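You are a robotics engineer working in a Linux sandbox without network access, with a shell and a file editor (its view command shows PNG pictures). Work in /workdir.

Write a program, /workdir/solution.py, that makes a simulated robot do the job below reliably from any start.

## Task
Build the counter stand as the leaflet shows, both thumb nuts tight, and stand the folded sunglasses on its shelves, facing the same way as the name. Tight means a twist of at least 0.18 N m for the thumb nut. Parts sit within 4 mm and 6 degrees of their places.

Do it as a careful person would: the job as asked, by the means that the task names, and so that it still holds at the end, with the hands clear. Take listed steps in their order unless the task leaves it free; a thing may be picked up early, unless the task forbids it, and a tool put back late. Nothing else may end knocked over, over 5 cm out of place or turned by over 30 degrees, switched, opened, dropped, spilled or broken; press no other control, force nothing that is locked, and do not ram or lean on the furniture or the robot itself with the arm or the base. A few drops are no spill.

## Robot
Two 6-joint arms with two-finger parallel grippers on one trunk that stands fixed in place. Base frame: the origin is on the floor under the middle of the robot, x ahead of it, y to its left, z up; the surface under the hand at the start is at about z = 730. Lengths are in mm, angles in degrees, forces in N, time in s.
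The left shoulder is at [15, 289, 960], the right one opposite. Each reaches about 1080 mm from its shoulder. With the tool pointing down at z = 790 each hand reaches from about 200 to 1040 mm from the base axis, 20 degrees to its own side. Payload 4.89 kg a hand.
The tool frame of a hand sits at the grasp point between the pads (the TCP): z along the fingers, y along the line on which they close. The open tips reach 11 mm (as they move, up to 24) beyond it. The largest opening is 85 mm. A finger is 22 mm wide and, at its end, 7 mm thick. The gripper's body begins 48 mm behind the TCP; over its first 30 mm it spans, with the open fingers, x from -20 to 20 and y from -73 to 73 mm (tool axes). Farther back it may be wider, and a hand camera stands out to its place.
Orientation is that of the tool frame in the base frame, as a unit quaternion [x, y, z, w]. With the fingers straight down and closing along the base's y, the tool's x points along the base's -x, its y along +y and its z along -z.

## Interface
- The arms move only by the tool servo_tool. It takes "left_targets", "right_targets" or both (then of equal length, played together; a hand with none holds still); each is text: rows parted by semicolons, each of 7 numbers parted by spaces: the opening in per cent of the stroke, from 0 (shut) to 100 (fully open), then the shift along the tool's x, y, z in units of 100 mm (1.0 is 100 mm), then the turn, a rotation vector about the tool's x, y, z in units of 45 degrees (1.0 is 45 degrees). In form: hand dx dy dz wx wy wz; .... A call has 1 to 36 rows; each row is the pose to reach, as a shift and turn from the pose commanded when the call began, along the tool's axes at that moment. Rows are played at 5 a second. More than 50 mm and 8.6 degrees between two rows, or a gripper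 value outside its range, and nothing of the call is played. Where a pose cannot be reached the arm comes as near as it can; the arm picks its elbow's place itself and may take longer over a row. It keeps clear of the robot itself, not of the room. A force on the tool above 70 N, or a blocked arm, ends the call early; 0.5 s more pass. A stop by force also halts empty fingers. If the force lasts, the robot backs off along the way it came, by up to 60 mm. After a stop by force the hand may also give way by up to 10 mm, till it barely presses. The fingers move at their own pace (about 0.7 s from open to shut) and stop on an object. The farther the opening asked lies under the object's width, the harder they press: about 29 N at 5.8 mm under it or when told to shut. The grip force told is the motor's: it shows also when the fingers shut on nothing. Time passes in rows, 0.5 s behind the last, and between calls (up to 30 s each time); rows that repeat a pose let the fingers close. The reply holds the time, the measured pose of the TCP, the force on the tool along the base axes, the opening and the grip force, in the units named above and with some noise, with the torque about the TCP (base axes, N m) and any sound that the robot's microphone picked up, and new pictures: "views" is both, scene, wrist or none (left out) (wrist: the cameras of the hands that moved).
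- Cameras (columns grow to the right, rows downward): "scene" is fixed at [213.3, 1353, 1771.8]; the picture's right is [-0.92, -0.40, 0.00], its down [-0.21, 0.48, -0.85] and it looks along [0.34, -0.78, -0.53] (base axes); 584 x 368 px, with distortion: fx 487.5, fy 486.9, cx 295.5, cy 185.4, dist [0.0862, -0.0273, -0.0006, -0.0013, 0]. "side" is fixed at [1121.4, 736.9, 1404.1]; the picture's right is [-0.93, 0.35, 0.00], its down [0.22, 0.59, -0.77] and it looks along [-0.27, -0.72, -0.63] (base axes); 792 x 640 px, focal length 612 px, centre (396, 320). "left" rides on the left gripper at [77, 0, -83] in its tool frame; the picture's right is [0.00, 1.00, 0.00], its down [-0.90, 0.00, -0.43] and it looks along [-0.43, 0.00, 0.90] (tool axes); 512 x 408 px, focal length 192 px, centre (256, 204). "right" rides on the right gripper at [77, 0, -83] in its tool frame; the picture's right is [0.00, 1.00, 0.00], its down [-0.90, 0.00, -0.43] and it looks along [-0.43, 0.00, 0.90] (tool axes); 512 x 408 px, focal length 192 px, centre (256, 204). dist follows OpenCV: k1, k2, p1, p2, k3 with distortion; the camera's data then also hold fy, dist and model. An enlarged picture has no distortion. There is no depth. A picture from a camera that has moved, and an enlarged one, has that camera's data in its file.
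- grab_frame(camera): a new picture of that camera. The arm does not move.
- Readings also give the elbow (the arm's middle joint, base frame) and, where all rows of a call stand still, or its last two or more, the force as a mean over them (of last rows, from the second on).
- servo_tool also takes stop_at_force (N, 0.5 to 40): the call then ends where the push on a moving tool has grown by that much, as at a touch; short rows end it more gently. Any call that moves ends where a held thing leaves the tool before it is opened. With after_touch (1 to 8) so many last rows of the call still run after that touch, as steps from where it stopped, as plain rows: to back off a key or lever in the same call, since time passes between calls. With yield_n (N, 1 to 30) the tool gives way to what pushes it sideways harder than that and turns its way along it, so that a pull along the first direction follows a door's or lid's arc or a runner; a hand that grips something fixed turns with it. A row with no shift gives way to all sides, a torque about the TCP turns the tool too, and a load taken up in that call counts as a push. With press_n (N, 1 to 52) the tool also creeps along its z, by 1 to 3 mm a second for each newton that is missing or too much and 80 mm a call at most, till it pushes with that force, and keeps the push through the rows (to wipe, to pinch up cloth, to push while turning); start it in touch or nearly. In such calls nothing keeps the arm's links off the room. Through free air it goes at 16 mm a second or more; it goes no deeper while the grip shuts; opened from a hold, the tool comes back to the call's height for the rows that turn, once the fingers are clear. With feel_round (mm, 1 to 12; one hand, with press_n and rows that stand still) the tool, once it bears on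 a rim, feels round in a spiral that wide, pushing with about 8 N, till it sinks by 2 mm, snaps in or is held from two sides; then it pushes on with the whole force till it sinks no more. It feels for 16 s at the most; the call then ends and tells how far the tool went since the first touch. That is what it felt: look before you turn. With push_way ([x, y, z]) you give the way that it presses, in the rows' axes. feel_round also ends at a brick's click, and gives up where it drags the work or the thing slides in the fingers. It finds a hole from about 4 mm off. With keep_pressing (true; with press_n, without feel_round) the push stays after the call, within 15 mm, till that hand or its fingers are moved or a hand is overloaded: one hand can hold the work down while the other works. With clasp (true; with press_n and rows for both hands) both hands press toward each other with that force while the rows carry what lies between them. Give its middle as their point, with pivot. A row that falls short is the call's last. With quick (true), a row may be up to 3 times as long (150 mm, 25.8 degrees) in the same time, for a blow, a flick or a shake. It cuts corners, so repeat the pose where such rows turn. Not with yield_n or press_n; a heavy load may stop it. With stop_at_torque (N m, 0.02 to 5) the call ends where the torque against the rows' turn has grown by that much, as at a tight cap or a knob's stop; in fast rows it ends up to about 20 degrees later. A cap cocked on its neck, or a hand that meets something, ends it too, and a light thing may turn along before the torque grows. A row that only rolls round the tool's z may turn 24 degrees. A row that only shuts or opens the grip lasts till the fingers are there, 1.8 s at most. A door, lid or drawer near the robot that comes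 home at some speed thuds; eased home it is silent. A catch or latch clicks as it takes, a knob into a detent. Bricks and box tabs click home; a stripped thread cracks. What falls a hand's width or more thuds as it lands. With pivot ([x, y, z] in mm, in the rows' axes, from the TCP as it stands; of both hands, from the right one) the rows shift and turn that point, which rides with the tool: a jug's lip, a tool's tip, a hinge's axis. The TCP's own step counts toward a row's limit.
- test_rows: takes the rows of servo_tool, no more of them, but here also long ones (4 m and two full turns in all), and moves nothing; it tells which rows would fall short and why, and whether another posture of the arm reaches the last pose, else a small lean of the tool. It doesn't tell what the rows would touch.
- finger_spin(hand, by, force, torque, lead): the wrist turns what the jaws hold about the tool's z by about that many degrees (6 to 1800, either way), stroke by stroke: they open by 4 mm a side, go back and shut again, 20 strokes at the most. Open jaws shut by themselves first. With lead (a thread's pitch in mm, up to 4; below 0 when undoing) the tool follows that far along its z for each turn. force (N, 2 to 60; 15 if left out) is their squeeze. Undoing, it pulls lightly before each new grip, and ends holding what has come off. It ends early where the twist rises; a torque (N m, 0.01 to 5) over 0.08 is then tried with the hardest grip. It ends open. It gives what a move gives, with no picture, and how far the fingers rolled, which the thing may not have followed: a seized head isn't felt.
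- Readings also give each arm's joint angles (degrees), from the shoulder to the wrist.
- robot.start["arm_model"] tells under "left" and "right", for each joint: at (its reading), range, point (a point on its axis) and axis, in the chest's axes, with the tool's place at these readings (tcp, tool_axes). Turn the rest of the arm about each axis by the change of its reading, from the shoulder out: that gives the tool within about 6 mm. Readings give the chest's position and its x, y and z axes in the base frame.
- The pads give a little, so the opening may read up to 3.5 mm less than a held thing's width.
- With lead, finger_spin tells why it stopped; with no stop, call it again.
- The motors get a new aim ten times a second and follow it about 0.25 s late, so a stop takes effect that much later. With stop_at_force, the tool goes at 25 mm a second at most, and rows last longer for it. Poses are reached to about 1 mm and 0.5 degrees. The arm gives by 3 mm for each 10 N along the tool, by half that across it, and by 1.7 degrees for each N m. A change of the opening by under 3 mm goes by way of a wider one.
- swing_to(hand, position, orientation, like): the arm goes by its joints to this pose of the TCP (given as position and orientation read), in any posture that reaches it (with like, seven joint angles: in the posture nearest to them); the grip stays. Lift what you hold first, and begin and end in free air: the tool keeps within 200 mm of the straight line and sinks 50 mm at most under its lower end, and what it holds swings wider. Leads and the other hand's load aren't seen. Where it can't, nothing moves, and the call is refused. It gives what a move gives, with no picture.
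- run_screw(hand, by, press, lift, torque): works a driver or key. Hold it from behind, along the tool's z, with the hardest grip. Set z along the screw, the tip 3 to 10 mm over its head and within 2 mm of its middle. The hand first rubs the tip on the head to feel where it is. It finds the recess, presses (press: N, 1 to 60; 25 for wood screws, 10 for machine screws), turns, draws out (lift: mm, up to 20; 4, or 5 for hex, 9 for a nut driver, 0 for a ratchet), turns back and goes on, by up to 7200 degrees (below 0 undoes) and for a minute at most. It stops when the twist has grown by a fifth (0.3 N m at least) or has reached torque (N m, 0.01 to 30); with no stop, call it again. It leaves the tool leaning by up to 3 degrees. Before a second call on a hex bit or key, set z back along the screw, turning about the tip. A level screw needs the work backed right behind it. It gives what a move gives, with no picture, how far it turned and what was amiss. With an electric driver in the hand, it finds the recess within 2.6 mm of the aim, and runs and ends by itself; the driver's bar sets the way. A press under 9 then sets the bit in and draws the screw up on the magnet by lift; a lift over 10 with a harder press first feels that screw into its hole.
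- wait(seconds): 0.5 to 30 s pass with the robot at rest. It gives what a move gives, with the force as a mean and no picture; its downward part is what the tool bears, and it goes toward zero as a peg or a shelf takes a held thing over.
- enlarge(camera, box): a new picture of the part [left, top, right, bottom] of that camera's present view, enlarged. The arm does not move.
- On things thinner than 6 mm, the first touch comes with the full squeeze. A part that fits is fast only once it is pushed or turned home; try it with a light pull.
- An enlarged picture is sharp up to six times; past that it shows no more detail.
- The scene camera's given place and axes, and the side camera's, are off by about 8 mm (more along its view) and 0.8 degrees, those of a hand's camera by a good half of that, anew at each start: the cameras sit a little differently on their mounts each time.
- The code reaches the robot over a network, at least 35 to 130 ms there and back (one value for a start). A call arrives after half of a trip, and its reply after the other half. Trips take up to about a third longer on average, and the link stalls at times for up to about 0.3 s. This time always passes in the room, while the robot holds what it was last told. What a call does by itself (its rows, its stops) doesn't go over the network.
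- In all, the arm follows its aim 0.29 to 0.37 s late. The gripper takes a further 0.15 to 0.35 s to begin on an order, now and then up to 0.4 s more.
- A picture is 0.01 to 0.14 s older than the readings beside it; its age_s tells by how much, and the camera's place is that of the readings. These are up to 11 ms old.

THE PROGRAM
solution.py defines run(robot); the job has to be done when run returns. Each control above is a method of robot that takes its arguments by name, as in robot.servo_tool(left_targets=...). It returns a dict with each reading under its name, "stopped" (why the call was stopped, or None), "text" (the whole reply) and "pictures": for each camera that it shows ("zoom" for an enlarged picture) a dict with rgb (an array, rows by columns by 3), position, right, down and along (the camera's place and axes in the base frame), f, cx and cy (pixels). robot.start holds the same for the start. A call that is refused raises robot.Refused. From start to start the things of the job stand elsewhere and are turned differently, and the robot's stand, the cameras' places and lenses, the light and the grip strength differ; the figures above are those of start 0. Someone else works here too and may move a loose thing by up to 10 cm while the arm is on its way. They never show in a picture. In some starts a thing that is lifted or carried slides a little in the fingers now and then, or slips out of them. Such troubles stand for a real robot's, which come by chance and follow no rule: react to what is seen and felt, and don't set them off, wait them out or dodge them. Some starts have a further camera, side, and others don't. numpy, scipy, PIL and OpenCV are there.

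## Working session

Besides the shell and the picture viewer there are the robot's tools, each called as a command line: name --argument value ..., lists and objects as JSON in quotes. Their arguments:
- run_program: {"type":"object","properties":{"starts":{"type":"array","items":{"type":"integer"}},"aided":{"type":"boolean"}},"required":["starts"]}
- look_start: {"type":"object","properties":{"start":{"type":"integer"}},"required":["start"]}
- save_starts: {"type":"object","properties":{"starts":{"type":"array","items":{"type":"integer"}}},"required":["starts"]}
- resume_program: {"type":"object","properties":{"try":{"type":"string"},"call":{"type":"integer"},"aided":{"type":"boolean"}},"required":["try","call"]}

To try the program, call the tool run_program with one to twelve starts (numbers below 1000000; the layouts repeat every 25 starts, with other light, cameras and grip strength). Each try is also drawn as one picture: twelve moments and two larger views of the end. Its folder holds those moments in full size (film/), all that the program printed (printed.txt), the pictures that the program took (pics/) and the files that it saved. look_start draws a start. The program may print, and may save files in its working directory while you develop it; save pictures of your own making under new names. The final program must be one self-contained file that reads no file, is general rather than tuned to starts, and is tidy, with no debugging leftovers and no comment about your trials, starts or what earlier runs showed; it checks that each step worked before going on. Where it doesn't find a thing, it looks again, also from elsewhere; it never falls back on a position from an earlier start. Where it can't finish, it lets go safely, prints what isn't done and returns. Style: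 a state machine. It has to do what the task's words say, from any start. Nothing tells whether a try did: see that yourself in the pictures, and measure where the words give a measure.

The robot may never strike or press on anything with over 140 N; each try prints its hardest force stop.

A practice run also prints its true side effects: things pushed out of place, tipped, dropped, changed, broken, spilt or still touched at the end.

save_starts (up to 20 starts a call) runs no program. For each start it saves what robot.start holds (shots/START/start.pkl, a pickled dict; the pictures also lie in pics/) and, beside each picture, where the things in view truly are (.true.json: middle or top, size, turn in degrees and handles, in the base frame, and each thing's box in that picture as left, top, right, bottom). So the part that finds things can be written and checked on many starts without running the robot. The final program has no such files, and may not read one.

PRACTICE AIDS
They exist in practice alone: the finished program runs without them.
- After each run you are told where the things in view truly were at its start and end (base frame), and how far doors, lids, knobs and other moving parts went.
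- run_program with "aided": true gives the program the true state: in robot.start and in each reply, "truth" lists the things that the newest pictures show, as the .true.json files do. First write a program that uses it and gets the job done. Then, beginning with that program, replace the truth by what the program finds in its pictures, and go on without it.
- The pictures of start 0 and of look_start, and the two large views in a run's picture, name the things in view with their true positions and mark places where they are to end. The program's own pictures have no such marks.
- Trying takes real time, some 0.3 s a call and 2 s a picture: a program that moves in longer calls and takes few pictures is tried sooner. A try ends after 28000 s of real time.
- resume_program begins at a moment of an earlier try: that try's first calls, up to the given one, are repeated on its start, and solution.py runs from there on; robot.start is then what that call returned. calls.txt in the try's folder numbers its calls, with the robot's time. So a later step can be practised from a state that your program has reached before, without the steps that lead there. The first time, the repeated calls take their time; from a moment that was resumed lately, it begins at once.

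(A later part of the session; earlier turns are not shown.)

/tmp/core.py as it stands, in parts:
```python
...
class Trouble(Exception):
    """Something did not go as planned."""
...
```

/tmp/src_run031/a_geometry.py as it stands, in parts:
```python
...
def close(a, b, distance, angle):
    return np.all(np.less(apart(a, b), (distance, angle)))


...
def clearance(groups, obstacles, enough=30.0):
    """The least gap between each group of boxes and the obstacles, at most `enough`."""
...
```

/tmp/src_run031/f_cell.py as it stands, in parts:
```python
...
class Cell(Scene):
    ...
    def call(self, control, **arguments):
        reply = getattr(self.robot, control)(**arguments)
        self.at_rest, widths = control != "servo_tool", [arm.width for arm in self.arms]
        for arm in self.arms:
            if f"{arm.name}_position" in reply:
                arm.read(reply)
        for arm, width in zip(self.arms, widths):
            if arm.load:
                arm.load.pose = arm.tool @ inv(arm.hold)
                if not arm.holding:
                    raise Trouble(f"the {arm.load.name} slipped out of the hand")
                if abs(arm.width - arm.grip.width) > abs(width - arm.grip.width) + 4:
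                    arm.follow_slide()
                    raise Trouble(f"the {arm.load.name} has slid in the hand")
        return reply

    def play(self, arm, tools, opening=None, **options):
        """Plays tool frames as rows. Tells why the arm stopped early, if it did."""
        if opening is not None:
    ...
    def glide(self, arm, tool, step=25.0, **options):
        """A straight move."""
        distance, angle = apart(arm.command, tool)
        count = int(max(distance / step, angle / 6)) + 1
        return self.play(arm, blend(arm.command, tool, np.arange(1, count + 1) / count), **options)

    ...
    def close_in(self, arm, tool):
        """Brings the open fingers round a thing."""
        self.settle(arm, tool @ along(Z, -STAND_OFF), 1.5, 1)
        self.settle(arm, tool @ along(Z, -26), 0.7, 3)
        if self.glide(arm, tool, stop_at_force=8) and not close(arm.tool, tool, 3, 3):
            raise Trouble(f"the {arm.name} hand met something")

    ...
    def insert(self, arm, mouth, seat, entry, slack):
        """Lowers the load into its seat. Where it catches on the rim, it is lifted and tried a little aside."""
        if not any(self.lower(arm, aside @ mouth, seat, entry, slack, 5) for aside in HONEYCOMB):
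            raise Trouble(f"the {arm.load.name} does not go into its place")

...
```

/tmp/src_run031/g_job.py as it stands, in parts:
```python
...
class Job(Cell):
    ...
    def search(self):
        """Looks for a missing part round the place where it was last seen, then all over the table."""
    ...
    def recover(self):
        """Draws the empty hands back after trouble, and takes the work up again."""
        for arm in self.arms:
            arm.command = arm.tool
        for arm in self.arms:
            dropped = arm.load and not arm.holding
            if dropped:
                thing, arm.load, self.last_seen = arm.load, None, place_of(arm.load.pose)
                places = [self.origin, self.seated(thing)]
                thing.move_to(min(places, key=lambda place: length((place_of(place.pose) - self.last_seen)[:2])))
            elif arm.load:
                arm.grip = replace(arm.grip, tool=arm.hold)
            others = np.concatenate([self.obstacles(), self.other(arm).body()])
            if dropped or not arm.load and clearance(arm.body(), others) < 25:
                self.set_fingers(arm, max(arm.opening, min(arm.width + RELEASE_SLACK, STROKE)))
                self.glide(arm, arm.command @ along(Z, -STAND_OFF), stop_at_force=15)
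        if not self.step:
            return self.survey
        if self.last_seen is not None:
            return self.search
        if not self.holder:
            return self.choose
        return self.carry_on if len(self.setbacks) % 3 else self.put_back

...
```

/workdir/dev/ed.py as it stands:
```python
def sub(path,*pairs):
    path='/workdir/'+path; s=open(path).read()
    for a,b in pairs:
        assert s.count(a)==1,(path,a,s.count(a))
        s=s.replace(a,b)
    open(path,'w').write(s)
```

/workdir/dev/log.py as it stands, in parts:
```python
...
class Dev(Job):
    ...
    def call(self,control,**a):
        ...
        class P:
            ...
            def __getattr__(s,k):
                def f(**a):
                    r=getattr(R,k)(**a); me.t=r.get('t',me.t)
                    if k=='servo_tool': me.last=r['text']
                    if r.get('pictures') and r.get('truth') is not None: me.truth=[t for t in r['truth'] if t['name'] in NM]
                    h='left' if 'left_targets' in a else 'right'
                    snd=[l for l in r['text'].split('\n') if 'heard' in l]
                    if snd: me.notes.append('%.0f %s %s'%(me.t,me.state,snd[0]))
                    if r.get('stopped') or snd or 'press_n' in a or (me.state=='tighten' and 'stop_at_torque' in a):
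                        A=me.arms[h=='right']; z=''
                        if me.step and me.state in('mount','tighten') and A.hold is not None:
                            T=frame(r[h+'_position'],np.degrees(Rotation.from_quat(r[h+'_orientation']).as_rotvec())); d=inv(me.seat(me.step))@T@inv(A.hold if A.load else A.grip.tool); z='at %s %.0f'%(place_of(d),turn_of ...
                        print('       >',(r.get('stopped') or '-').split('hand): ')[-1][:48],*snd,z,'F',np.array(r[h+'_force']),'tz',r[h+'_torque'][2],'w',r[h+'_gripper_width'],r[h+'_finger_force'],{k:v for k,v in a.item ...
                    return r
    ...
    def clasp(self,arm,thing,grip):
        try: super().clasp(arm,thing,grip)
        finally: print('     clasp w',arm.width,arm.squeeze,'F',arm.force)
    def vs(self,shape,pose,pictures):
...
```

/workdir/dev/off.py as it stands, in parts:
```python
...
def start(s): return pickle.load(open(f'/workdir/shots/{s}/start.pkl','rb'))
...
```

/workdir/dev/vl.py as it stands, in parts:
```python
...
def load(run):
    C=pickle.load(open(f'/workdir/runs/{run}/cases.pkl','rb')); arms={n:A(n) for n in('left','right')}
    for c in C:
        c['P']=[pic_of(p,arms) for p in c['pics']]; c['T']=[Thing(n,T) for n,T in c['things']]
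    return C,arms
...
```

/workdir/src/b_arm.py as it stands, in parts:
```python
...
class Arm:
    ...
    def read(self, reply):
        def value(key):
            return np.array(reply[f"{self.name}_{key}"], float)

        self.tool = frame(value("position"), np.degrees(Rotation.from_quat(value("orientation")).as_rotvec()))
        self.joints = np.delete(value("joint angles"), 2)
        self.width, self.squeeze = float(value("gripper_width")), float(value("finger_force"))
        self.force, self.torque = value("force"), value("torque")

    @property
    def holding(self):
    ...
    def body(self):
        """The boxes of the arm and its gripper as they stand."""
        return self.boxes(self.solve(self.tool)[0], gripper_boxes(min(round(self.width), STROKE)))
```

```bash
cd /workdir && cat src/e_plan.py; head -30 src/a_geometry.py
```

```text
# ---------------------------------------------------------------------------- planning

STAND_OFF = 85.0
HOVER = 16.0
SKEWS = {"board": ((12, 22, 32), (12, 22, 32)), "mirror": ((), (3, 6)), "other": ((12, 22, 32), (12, 22))}
BALANCE = 26.0
TILTS = frame(turn=[0 * Z, *np.kron([[-90], [-45], [45], [90]], [X, Y])])


class Trouble(Exception):
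    """Something did not go as planned."""


class NoWay(Trouble):
    """The arm can't get there."""


@functools.cache
def hand_boxes(opening):
    """The gripper, with a margin round all but its pads."""
    boxes = gripper_boxes(opening)
    return np.concatenate([boxes[:2], grown(boxes[2:], 3)])


def hands_of(grips, opened=False, releasing=False):
    return np.array([hand_boxes(grip.opening(releasing) if opened else grip.width) for grip in grips])


def visit_costs(arm, poses, grips, obstacles, rise, releasing=False):
    """What it costs the arm to take a part from, or leave it at, each pose by each grip (inf: it can't)."""
    tools = poses[:, None] @ tools_of(grips)
    shut, opened = hands_of(grips), hands_of(grips, True, releasing)
    stages = [(tools, shut), (along(Z, rise) @ tools, shut)]
    stages += [(tools @ along(Z, -back), opened) for back in (0, 25, 55, STAND_OFF)]
    joints, margins = arm.solve(np.array([stage for stage, _ in stages]))
    margin = np.where(np.ptp(joints[..., 5], axis=0) < 90, margins.min(0), -1)
    room = np.where(margin > 0, 10.0, -1.0)
    for (_, hands), stage in zip(stages, joints):
        live = np.nonzero(room > 1.2)
        if len(live[0]):
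            room[live] = np.minimum(room[live], clearance(arm.boxes(stage[live], hands[live[1]]), obstacles, 10))
    lean = np.degrees(np.arccos(np.clip(-tools[..., 2, 2], -1, 1)))
    costs = 0.6 * (lean / 60) ** 2 + 1.5 * np.maximum(0, 1 - margin / 20) ** 2 + 0.5 * (1 - room / 10) ** 2
    return np.where(room > 1.2, costs, np.inf)


def joint_path(arm, corners, spacing=10.0):
    """Joint angles along straight legs in joint space, about `spacing` of hand travel apart."""
    path = [corners[:1]]
    for start, end in zip(corners, corners[1:]):
        travel = np.radians(np.abs(end - start)) @ (900, 900, 550, 350, 300, 150)
        path.append(np.linspace(start, end, int(travel / spacing / 2) + 2)[1:])
    return np.concatenate(path)


def route(arm, start, goal, hand, obstacles, table, brink):
    """A free way in joint space, and the room along it: out into free air, across, and in again.

    A load is kept beyond x = `brink`, over the table, where that can be done.
    """
    low_things = np.concatenate([obstacles, [box((500, 1500), 1200, (0, table + 45))]])

    def ways_out(joints, wanted, asides):
        tool = arm.links(joints)[0]
        inward = unit((arm.base - place_of(tool)) * (1, 1, 0))
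        shifts = np.array([up * Z + back * inward + aside * np.cross(Z, inward) for up, back, aside
                           in itertools.product((0, 30, 70, 120, 180, 250), (0, 30, 80, 160), asides)])
        tools = np.concatenate([frame(shifts) @ tool, tool @ along(Z, [-50, -110])])
        ends, margins = arm.solve(tools)
        costs = np.r_[length(shifts), 50, 110] + 8 * bool(arm.load) * np.maximum(0, brink - tools[:, 0, 3])
        usable = (margins > -2) & (np.abs(ends[:, 5] - joints[5]) < 90)
        usable[usable] = clearance(arm.boxes(ends[usable], hand), low_things, wanted) >= wanted
        least = min(clearance(arm.boxes(joints, hand), obstacles, wanted) - 2, wanted - 2)
        legs = [joint_path(arm, np.array([joints, end])) for end in ends[usable]]
        return [(cost, leg[-1]) for cost, leg in zip(costs[usable], legs)
                if clearance(arm.boxes(leg, hand), obstacles, wanted).min() > least]

    def free(corners, wanted):
        path = joint_path(arm, np.array(corners), 20)
        return clearance(arm.boxes(path, hand), low_things, wanted).min() > wanted - 3

    for wanted, asides in ((35, [0]), (18, [0]), (8, [0]), (8, range(-180, 181, 60))):
        pairs = sorted(itertools.product(ways_out(start, wanted, asides), ways_out(goal, wanted, asides)),
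                       key=lambda pair: pair[0][0] + pair[1][0])
        trials = [[first, last] for (_, first), (_, last) in pairs[:100:3] + pairs[100::12 * len(asides) ** 2]]
        trials += [[first, (first + last) / 2 + (0, -up, bend, bend - up, 0, 0), last]
                   for up, bend in ((15, 0), (30, 10), (45, 35))
                   for (_, first), (_, last) in pairs[::max(1, len(pairs) // 6)]]
        for corners in trials:
            if (np.array(corners) < JOINT_HIGH + 2).all() and free(corners, wanted):
                path = joint_path(arm, np.array([start, *corners, goal]), 4)
                return path, clearance(arm.boxes(path, hand), obstacles, 35)
    raise NoWay(f"the {arm.name} arm finds no free way")


def viewpoints(arm, target, points, obstacles, screens, slants, distances, prefer=None):
    """Tool frames from which the arm's camera sees the points round `target`, the best first."""
    options = np.array(list(itertools.product(range(0, 360, 20), slants, distances, range(0, 360, 45))), float)
    heading, slant, distance, roll = options.T
    rays = frame(target) @ about(Z, heading) @ about(Y, 180 - slant)
    cameras = rays @ along(Z, -distance) @ about(Z, roll) @ about(X, -12)
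    tools = cameras @ inv(CAMERA_MOUNT)
    joints, margins = arm.solve(tools)
    live = (margins > 6) & (tools[:, 2, 2] < 0.1)
    live[live] = clearance(arm.boxes(joints[live], hand_boxes(STROKE)), obstacles, 40) >= 40
    tools, joints, eyes = tools[live], joints[live], place_of(cameras[live])
    spots, index = np.unique(eyes.round(1), axis=0, return_inverse=True)
    unseen = hidden(spots, points, screens, 3).mean(1)[index]
    costs = 6 * unseen + np.abs(joints - arm.joints).max(1) / 200 + np.maximum(0, 1 - margins[live] / 25)
    costs += (distance[live] - distances[0]) / 300 + np.abs(slant[live] - slants[0]) / 50
    if prefer:
        costs += prefer(unit(target - eyes), tools)
    return tools[np.argsort(costs)]


def stroke_range(arm, axis, grip, obstacles):
    """The angles about the axis between which the hand can turn a nut, the more anticlockwise one first."""
    angles = np.arange(-150, 151, 5)
    joints, margins = arm.solve(axis @ about(Z, angles) @ grip.tool)
    free = (margins > 2) & (clearance(arm.boxes(joints, hand_boxes(grip.opening(True))), obstacles, 2) > 1)
    high = np.min(angles[~free & (angles > 0)], initial=155) - 5
    low = np.max(angles[~free & (angles < 0)], initial=-155) + 5
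    if high - low < 30:
        raise NoWay(f"the {arm.name} arm has no room to turn the nut")
    spare = max(0, high - low - 150) // 2
    return high - spare, low + spare


@dataclass(eq=False)
class Plan:
    """How a part gets on: who holds it and how, and to which pose it goes for what."""
    cost: float
    arm: Arm
    grip: Grip
    action: str
    pose: np.ndarray
    next_grip: Grip = None


def best_of(plans):
    return min(filter(None, plans), key=lambda plan: plan.cost, default=None)


def cheapest(grips, costs, count):
    order = [i for i in np.argsort(costs)[:count] if np.isfinite(costs[i])]
    return [grips[i] for i in order], costs[order]


def spread(grips, costs, count):
    """Cheap grips that differ from one another."""
    grips, costs = cheapest(grips, costs, len(grips))
    tools, chosen = tools_of(grips), []
    handicap = np.zeros(len(grips))
    for _ in range(min(count, len(grips))):
        chosen.append(np.argmin(costs + handicap))
        distance, angle = apart(tools[chosen[-1]], tools)
        handicap = np.maximum(handicap, 1.5 * np.exp(-distance / 40 - angle / 30))
        handicap[chosen] = np.inf
    return [grips[i] for i in chosen], costs[chosen]


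class Planner:
    """Finds the way of one thing to its seat: straight, from hand to hand, or by way of the table."""

    def __init__(self, cell, thing, step):
        self.cell, self.thing, self.step, self.shape = cell, thing, step, thing.shape
        self.obstacles = cell.obstacles(thing)
        self.seats = cell.foot.pose @ step.seat @ self.shape.turns
        if self.shape is MIRROR:
            self.seats = np.concatenate(along(Z, [0, 8, 16, 24, 32])[:, None] @ self.seats)
        self.drops = self.seats[:, 2, 3] - self.seats[0, 2, 3]

    def distrust(self, arm, grips):
        """The extra cost of grips like those that have failed."""
        gaps = [apart(plan.grip.tool, tools_of(grips)) for plan in self.cell.setbacks if plan.arm is arm]
        return sum(0.5 * np.exp(-distance / 30 - angle / 25) for distance, angle in gaps)

    def seating(self, arm, grips):
        """The cost of seating the thing by each grip, and the seat that goes with it."""
        rise = self.step.entry + HOVER
        costs = np.concatenate([
            visit_costs(arm, self.seats[self.drops == drop], grips, self.obstacles, rise - drop, True) + drop / 3
            for drop in np.unique(self.drops)])
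        if self.shape is NUT:
            turned = [np.roll(costs, notches, 0) for notches in range(6)]
            costs = np.max(turned[:3], 0) + np.tensordot((1.5, 0.4, 0.4), np.isinf(turned[3:]), 1)
        return costs.min(0) + [grip.cost for grip in grips] + self.distrust(arm, grips), self.seats[costs.argmin(0)]

    def endings(self):
        """For each arm, good grips by which it can seat the thing, with their costs."""
        return {arm: spread(self.shape.grips, self.seating(arm, self.shape.grips)[0], 24) for arm in self.cell.arms}

    @property
    def relays(self):
        """For each arm, grips by which it can pass the thing on: a tall one by hand, others by way of the table."""
        arms, grips = self.cell.arms, self.shape.grips
        if self.shape.tall:
            pairs = self.pairs(dict.fromkeys(arms, (grips, np.full(len(grips), 4.0))), self.endings)
            costs = {grip: cost for cost, _, grip, _ in reversed(pairs)}
        else:
            costs = {grip: grip.cost + 8 + 4 * grip.tool[2, 2] for grip in grips}
        return dict.fromkeys(arms, spread(list(costs), np.array(list(costs.values())), 12))

    def picks(self, grips):
        """For each arm, those of the grips by which it can take the thing, with their costs."""
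        if not grips:
            return {}
        if self.shape is NUT:
            grips = [replace(grip, tool=turn @ grip.tool) for turn in self.shape.turns for grip in grips]
        taken, pose = [grip.taken() for grip in grips], self.thing.pose[None]
        skews = np.array([grip.slant for grip in grips])
        costs = {arm: visit_costs(arm, pose, taken, self.obstacles, self.thing.rise)[0] + (skews > 0) + skews / 15
                 + self.distrust(arm, grips) for arm in self.cell.arms}
        return {arm: cheapest(grips, costs[arm], len(grips)) for arm in costs if np.isfinite(costs[arm]).any()}

    def askew(self, grips):
        """The grips turned off the part's faces, for what is too far away to take squarely."""
        thing, turned = self.thing, []
        swings, tilts = SKEWS.get(thing.name, SKEWS["other"] if not thing.carrier else ((), ()))
        for grip in grips:
            closing, pivot = (thing.pose @ grip.tool)[:3, 1], 12 * Z if thing.carrier else np.array(grip.spot)
            turns = [angle * Z for angle in swings] + [angle * unit(np.cross(Z, closing)) for angle in tilts]
            for turn in turns + [-turn for turn in turns]:
                skew = frame(pivot, turn @ thing.pose[:3, :3]) @ frame(-pivot)
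                turned.append(replace(grip, skew=skew, slack=16 + length(turn) * (4 if thing.carrier else 0.9)))
        return turned

    def grip_sets(self):
        """The usual grips, then ever more strained ones."""
        yield self.shape.grips
        steep = [grip for grip in self.shape.grips if (self.thing.pose @ grip.tool)[2, 2] < -0.4]
        leaned = [grip.leaned(angle) for grip in steep for angle in (-5, 5)]
        for grips in (leaned + self.askew(steep), self.askew(leaned)):
            reached = np.max([arm.solve(self.thing.pose @ tools_of([grip.taken() for grip in grips]))[1]
                              for arm in self.cell.arms], 0) > 0
            yield self.shape.admitted(list(itertools.compress(grips, reached)))

    def from_table(self):
        plan = None
        for grips, enough in zip(self.grip_sets(), (6, np.inf, np.inf)):
            plan = best_of([plan, self.onward(self.picks(grips))])
            if plan and plan.cost < enough:
                break
        if not plan and self.shape is MIRROR and lies_flat(self.thing.pose):
            return self.onward(self.picks(mirror_levers())) or self.by_sliding()
        return plan

    def by_sliding(self):
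        """The first leg of a way on which the mirror is slid till its middle is `BALANCE` from the table's edge."""
        cell, thing, face = self.cell, self.thing, upper_face(self.thing.pose)
        beneath = [other for other in cell.things
                   if face[2, 3] > cell.table + 8 and clearance(thing.hull, other.hull) < 4]
        obstacles, start = cell.obstacles(thing, *beneath), along(Z, cell.table + 4 - face[2, 3]) @ face

        def room(first, last, boxes):
            way = blend(first, last, np.linspace(0, 1, 20))
            return clearance(way[:, None] @ MIRROR_LYING @ MIRROR.hull, boxes[2:], 8)

        def usable(arm, faces, presses):
            costs = visit_costs(arm, faces, presses, obstacles, 30).max(0) + [press.cost for press in presses]
            return cheapest(presses, costs, len(presses))

        openings = {arm: presses for arm in cell.arms if (presses := usable(arm, face[None], PRESSES)[0])}
        square, levers = 90 * np.round(turn_of(start) / 90), [grip.taken() for grip in mirror_levers()]
        ends = [frame((cell.table_front + BALANCE, start[1, 3] + aside, start[2, 3]), square)
                for aside in range(-300, 301, 50)]
        ends = [end for end in ends if cell.inland(place_of(end) + 100 * X) > 90 and any(
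            np.isfinite(visit_costs(arm, (end @ MIRROR_LYING)[None], levers, obstacles, 15)).any()
            for arm in cell.arms)]
        stops = frame([(x, y, 0) for x, y in itertools.product(range(-200, 201, 50), repeat=2)]) @ start
        stops = [stop for stop in stops if cell.inland(place_of(stop)) > 90]
        ways = [(apart(start, stop)[0] + apart(stop, end)[0] + 100, stop, end) for stop in stops for end in ends]
        ways += [(apart(start, end)[0], end, end) for end in ends if not beneath]
        for cost, stop, end in sorted(ways, key=lambda way: way[0]):
            first_leg = room(start, stop, obstacles)
            if first_leg.min() > first_leg[0] - 1 and room(stop, end, self.obstacles).min() > 7:
                leg = blend(start, stop, np.linspace(0, 1, 15))
                plans = [Plan(cost + strain, arm, press, "slide", stop) for arm, presses in openings.items()
                         for press, strain in zip(*usable(arm, leg, presses))]
                if plans:
                    return best_of(plans)
        return None

    def onward(self, holds):
        """The best plan from any of the holds: {arm: (grips, costs so far)}."""
        plans = []
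        for arm, (grips, costs) in holds.items():
            ends, seats = self.seating(arm, grips)
            best = np.argmin(costs + ends)
            if np.isfinite(ends[best]):
                plans.append(Plan(costs[best] + ends[best], arm, grips[best], "seat", seats[best]))
        if min((plan.cost for plan in plans), default=np.inf) > 3 and not self.shape.tall:
            plans.append(self.by_table(holds))
        if min((plan.cost for plan in plans if plan), default=np.inf) > (3 if self.shape.tall else 9):
            plans.append(self.by_hand(holds, self.endings))
        if not any(plans) and not self.thing.carrier:
            awkward = {arm: hold for arm, hold in holds.items()
                       if self.shape.tall or min(grip.tool[2, 2] for grip in hold[0]) > -0.5}
            plans.append(self.by_hand(awkward, self.relays))
        return best_of(plans)

    def by_table(self, holds):
        spots = self.cell.free_spots(self.thing)
        if not len(spots) or not holds:
            return None
        onward = np.full(len(spots), np.inf)
        for arm, (grips, costs) in self.endings.items():
            if grips:
                onward = np.minimum(onward, (visit_costs(arm, spots, grips, self.obstacles, 20) + costs).min(1))
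        plans = []
        for arm, (grips, costs) in holds.items():
            grips, costs = spread(grips, costs + [min(grip.cost, 0.6) for grip in grips], 12)
            total = visit_costs(arm, spots, grips, self.obstacles, 20, True) + costs + onward[:, None] + 1.5
            spot, grip = np.unravel_index(total.argmin(), total.shape)
            if np.isfinite(total.min()):
                plans.append(Plan(total.min(), arm, grips[grip], "put down", spots[spot]))
        return best_of(plans)

    def by_hand(self, holds, endings):
        pairs = self.pairs(holds, endings)[:80:2]
        return self.meeting(pairs, TILTS[:1]) or self.meeting(pairs, TILTS[1:])

    def pairs(self, holds, endings):
        """The holds of one hand and endings of the other that leave each other room, the cheapest first."""
        def sweep(grips):
            opened = hands_of(grips, True)
            return tools_of(grips)[:, None] @ np.concatenate([along(Z, -back) @ opened for back in (0, 25, 55)], 1)

        pairs = []
        for giver, (grips, costs) in holds.items():
            taker = self.cell.other(giver)
            grips, costs = spread(grips, costs + [grip.cost / 2 for grip in grips], 60)
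            shut, swept = tools_of(grips)[:, None] @ hands_of(grips), sweep(grips)
            for end, end_cost in zip(*endings[taker]):
                room = np.minimum(clearance(shut, sweep([end])[0], 15),
                                  clearance(swept, end.tool @ hand_boxes(end.width), 15))
                pairs += [(cost + end_cost + 2 * (1 - gap / 15) ** 2, giver, grip, end)
                          for cost, gap, grip in zip(costs, room, grips) if gap > 4]
        return sorted(pairs, key=lambda pair: pair[0])

    def meeting(self, pairs, tilts):
        """The best hand-over by one of the pairs of grips, with the thing tilted in one of the given ways."""
        poses, beyond = self.cell.free_air(self.thing, tilts)
        plans = []
        for cost, giver, grip, end in pairs:
            taker = self.cell.other(giver)
            costs = 3 * beyond + sum(visit_costs(arm, poses, [hold], self.obstacles, 0)[:, 0]
                                     for arm, hold in ((giver, grip), (taker, end)))
            for index in np.argsort(costs)[:min(4, np.isfinite(costs).sum())]:
                backs = along(Z, [0, -STAND_OFF])
                first, second = (arm.boxes(arm.solve(poses[index] @ hold.tool @ backs)[0], hand_boxes(hold.opening()))
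                                 for arm, hold in ((giver, grip), (taker, end)))
                if all(clearance(one[:, :6], np.concatenate(other), 40).min() >= 40
                       for one, other in ((first, second), (second, first))):
                    plans.append(Plan(cost + costs[index] / 2 + 1.5, giver, grip, "hand over", poses[index], end))
                    break
            if len(plans) >= 5:
                break
        return best_of(plans)


"""Builds the counter stand and stands the sunglasses on it.

Lengths are in mm, angles in degrees, forces in N. A frame is a 4 x 4 matrix; a box is the
matrix that maps the cube [-1, 1]^3 onto it. Leading array axes broadcast throughout.
"""
import copy
import functools
import itertools
from dataclasses import dataclass, field, replace

import cv2
import numpy as np
from scipy.spatial import ConvexHull
from scipy.spatial.transform import Rotation

# ---------------------------------------------------------------------------- geometry

X, Y, Z = np.eye(3)
CUBE = np.array(list(itertools.product((-1.0, 1.0), repeat=3)))
inv = np.linalg.inv


def frame(place=(0, 0, 0), turn=(0, 0, 0)):
    """Frames from places and rotation vectors."""
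    place, turn = np.broadcast_arrays(np.asarray(place, float), np.asarray(turn, float))
    axes = Rotation.from_rotvec(np.radians(turn).reshape(-1, 3)).as_matrix()
    out = np.zeros(place.shape[:-1] + (4, 4))
    out[..., :3, :3] = axes.reshape(place.shape[:-1] + (3, 3))
    out[..., :3, 3] = place
    out[..., 3, 3] = 1
```

```bash
cd /workdir && cat > /tmp/e1.py <<'EOF'
import sys; sys.path.insert(0,'dev')
from ed import sub
sub('src/a_geometry.py',("import itertools\n","import itertools\nimport re\n"))
sub('src/b_arm.py',("""        self.force, self.torque = value("force"), value("torque")
""","""        self.force, self.torque = value("force"), value("torque")
        self.leaning = bool(re.search(f"the {self.name} .* leant on", reply["text"]))
"""))
sub('src/f_cell.py',("""        self.at_rest, widths = control != "servo_tool", [arm.width for arm in self.arms]
        for arm in self.arms:
""","""        self.at_rest, widths = control != "servo_tool", [arm.width for arm in self.arms]
        clear = [arm for arm in self.arms if not arm.leaning]
        for arm in self.arms:
"""),("""                    raise Trouble(f"the {arm.load.name} has slid in the hand")
""","""                    raise Trouble(f"the {arm.load.name} has slid in the hand")
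        for arm in clear:
            if arm.leaning:
                raise Trouble(f"the {arm.name} arm touched something")
"""),("""        if self.glide(arm, tool, stop_at_force=8) and not close(arm.tool, tool, 3, 3):
""","""        stopped = self.glide(arm, tool, stop_at_force=8)
        if not close(arm.tool, tool, 3 if stopped else 6, 3):
"""))
sub('src/g_job.py',("""            if dropped or not arm.load and clearance(arm.body(), others) < 25:""","""            if dropped or not arm.load and (arm.leaning or clearance(arm.body(), others) < 25):"""))
EOF
python3 /tmp/e1.py; grep -n "arm.force\|arm.torque\|self.force\|self.torque" src/*.py; awk 'length>120' src/*.py; cat dev/fake.py | head -70; python3 -c "
import pickle,glob
f=sorted(glob.glob('shots/*/start.pkl'))[0]; d=pickle.load(open(f,'rb')); print(d.keys()); print(d.get('text'))"
```

```text
src/b_arm.py:60:        self.force, self.torque = value("force"), value("torque")
"""kinematic stand-in robot with mocked vision, to catch errors before a real run"""
import sys; sys.path[:0]=['/workdir','/workdir/dev']
import os,pickle,numpy as np,importlib,io,contextlib
import off
import solution as S
class Fake:
    class Refused(Exception): pass
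    def __init__(s,n,slip=None):
        s.start=pickle.load(open(f'/workdir/shots/{n}/start.pkl','rb')); s.r={k:v for k,v in s.start.items() if k not in('pictures','arm_model')}; s.n=0; s.r['text']=''
        s.T={h:S.Arm(h,s.start).tool for h in('left','right')}; s.W=[(t.name,t.pose) for t in off.things(n)]+[('easel',S.frame((1020,265,730),(0,0,-92)))]; s.turned=0; s.w={}; s.slip=slip; s.worst=99
    def servo_tool(s,left_targets=None,right_targets=None,**k):
        j=s.job; h='left' if left_targets else 'right'; arm=j.arms[h=='right']; R=np.array([[float(x) for x in r.split()] for r in (left_targets or right_targets).split(';')]); assert len(R)<=36
        F=np.concatenate([[np.eye(4)],S.frame(R[:,1:4]*100,R[:,4:]*45)]); d,a=S.apart(F[:-1],F[1:]); q=3 if k.get('quick') else 1; assert d.max()<=50*q and a.max()<=8.6*q,(d.max(),a.max())
        m=arm.solve(s.T[h]@F)[1].min()
        if m<-.5: print('   !! margin %.1f in'%m,j.state)
        if arm.load:
            x=S.carry(s.T[h]@F@S.inv(arm.hold),arm.load.shape.middle[None])[:,0,0]; key=S.STEPS.index(j.step); s.lo=getattr(s,'lo',{})
            if x.min()<min(670,j.origin.pose[0,3]-10): s.lo[key]=int(min(x.min(),s.lo.get(key,999)))
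        s.T[h]=s.T[h]@F[-1]; s.r['t']+=.2*len(R)+.7; s.n+=1; s.r['stopped']=None; o=R[-1,0]*.85
        if arm.load and k.get('stop_at_force',99)<7:
            floor=j.seat(j.step)[2,3]+6*(j.step.name=='nut') if j.state=='mount' else j.origin.pose[2,3] if j.state in('put_back','give_up') else 730
            z=(s.T[h]@S.inv(arm.hold))[2,3]
            if z<floor: s.T[h][2,3]+=floor-z; s.r['stopped']='force'
        if 'stop_at_torque' in k:
            s.turned+=a.sum()
            if s.turned>1800: s.r['stopped']='torque'
        elif j.state!='tighten': s.turned=0
        if j.state in('take','tighten'): s.w[h]=j.plan.grip.width
        if j.state=='hand_over' and arm is not j.plan.arm: s.w[h]=j.plan.next_grip.width
        if s.slip and arm.load and j.state=='mount' and j.step.name==s.slip: s.slip=None; s.w[h]=0; s.r['stopped']='left the tool'
        w=s.w.get(h,0); s.r[h+'_gripper_width']=max(o,w); s.r[h+'_finger_force']=float(np.clip(5*(w-o),0,29))
        s.r[h+'_position']=s.T[h][:3,3].copy(); s.r[h+'_orientation']=S.Rotation.from_matrix(s.T[h][:3,:3]).as_quat()
        s.r[h+'_joint angles']=np.insert(arm.solve(s.T[h])[0],2,0)
        return dict(s.r)
    def wait(s,seconds): s.r['t']+=seconds; return dict(s.r,stopped=None)
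    def enlarge(s,camera,box):
        C=s.T[camera]@S.CAMERA_MOUNT; s.pics=getattr(s,'pics',0)+1
        return dict(text='',stopped=None,pictures={'zoom':dict(rgb=np.zeros((40,50,3),np.uint8),position=C[:3,3],right=C[:3,0],down=C[:3,1],along=C[:3,2],f=300,cx=256,cy=204)})
def find(self,shape,pictures,*w,**k):
    for n,p in f.W:
        if S.SHAPES[n] is shape and not any(t.name==n and np.allclose(t.pose,p) for t in self.things): return S.Fit(p,1,.7,1)
    return S.Fit(np.eye(4))
def measure(self,g,p,*w):
    ok=self.state!='survey' or any(S.SHAPES[n] is g.shape and S.apart(q,g.pose)[0]<5 for n,q in f.W)
    return S.Fit(g.pose,1,.7 if ok else -.3,1)
def table(self,p): self.table_front=600.; self.discover('easel',p); self.table_outline=S.cv2.convexHull(np.float32([(600,-720),(1300,-720),(1300,520),(600,520)]))
S.Scene.find=find; S.Scene.measure=measure; S.Scene.find_table=table; S.Scene.calibrate=lambda s,p:bool(s.named('foot')) or not s.things.append(S.Thing('foot',dict(f.W)['foot']))
S.Scene.find_pads=lambda s,p:None
S.Scene.markings=lambda s,b,pose,p: 1. if np.allclose(pose,b.pose) else 0.
os.chdir('/tmp')
for n in eval(sys.argv[1]):
    f=Fake(n,*sys.argv[2:3]); f.job=j=S.Dev(f); j.notes=[]; j.cases=[]; j.pics={}; out=io.StringIO(); t0=S.time.time()
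    with contextlib.redirect_stdout(out):
        try: j.work()
        except Exception: j.notes.append(S.traceback.format_exc()[-1200:])
    open(f'/tmp/fake{n}.txt','w').write(out.getvalue())
    print(n,'done',len(j.done),'t %.0f calls %d pics %d cpu %.0f'%(f.r['t'],f.n,f.pics,S.time.time()-t0),j.notes[:6],getattr(f,'lo',0),[l for l in out.getvalue().split('\n') if '!!' in l][:4],flush=True)
dict_keys(['stopped', 'text', 't', 'left_position', 'left_orientation', 'left_force', 'left_torque', 'left_gripper_width', 'left_finger_force', 'left_joint angles', 'left_elbow', 'right_position', 'right_orientation', 'right_force', 'right_torque', 'right_gripper_width', 'right_finger_force', 'right_joint angles', 'right_elbow', 'chest position', 'chest axes', 'pictures', 'arm_model'])
t: 0.0
left_position: [549.6, 110.0, 1006.4]
left_orientation: [0.0, 1.0, 0.0, 0.0]
left_force: [-0.2, 0.1, -0.4]
left_torque: [0.0, 0.01, 0.03]
left_gripper_width: 85.1
left_finger_force: 0.0
left_joint angles: [19.0, 12.6, 0.0, 96.2, 108.8, 90.0, 19.0]
left_elbow: [144.7, 384.7, 1373.8]
right_position: [595.4, -424.4, 1031.0]
right_orientation: [0.0, 1.0, 0.0, 0.0]
right_force: [-0.4, 0.8, -0.1]
right_torque: [-0.01, 0.01, -0.01]
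right_gripper_width: 85.2
right_finger_force: 0.0
right_joint angles: [-15.0, 5.7, 0.0, 100.6, 106.3, 90.0, -15.0]
right_elbow: [101.0, -423.5, 1383.1]
chest position: [0.1, 0.1, 959.9]
chest axes: [[1.0, 0.0, 0.0], [0.0, 1.0, 0.0], [0.0, 0.0, 1.0]]
```

```bash
cd /workdir && cat > /tmp/e2.py <<'EOF'
import sys; sys.path.insert(0,'dev')
from ed import sub
sub('src/b_arm.py',("""        self.force, self.torque = value("force"), value("torque")
""",""))
sub('dev/log.py',("arm.width,arm.squeeze,'F',arm.force)","arm.width,arm.squeeze)"),("if 'heard' in l]","if 'heard' in l or 'leant' in l]"))
EOF
python3 /tmp/e2.py; ./build.sh dev/log.py && timeout 550 python3 dev/fake.py '[0,3]'; cat build.sh
```

```text
import 0.5
0 done 12 t 782 calls 339 pics 100 cpu 14 [] {11: 612} []
3 done 12 t 822 calls 356 pics 106 cpu 16 [] {} []
#!/bin/bash
# usage: build.sh [extra files appended] -> /workdir/solution.py
cd /workdir; cat src/[a-z]_*.py "$@" > solution.py
```

```bash
cd /workdir && ./build.sh && python3 -c "import solution" && cp solution.py dev/solution_run035.py && rm -rf /tmp/src_run035 && cp -r src /tmp/src_run035 && wc -l solution.py
```

```text
2329 solution.py
```

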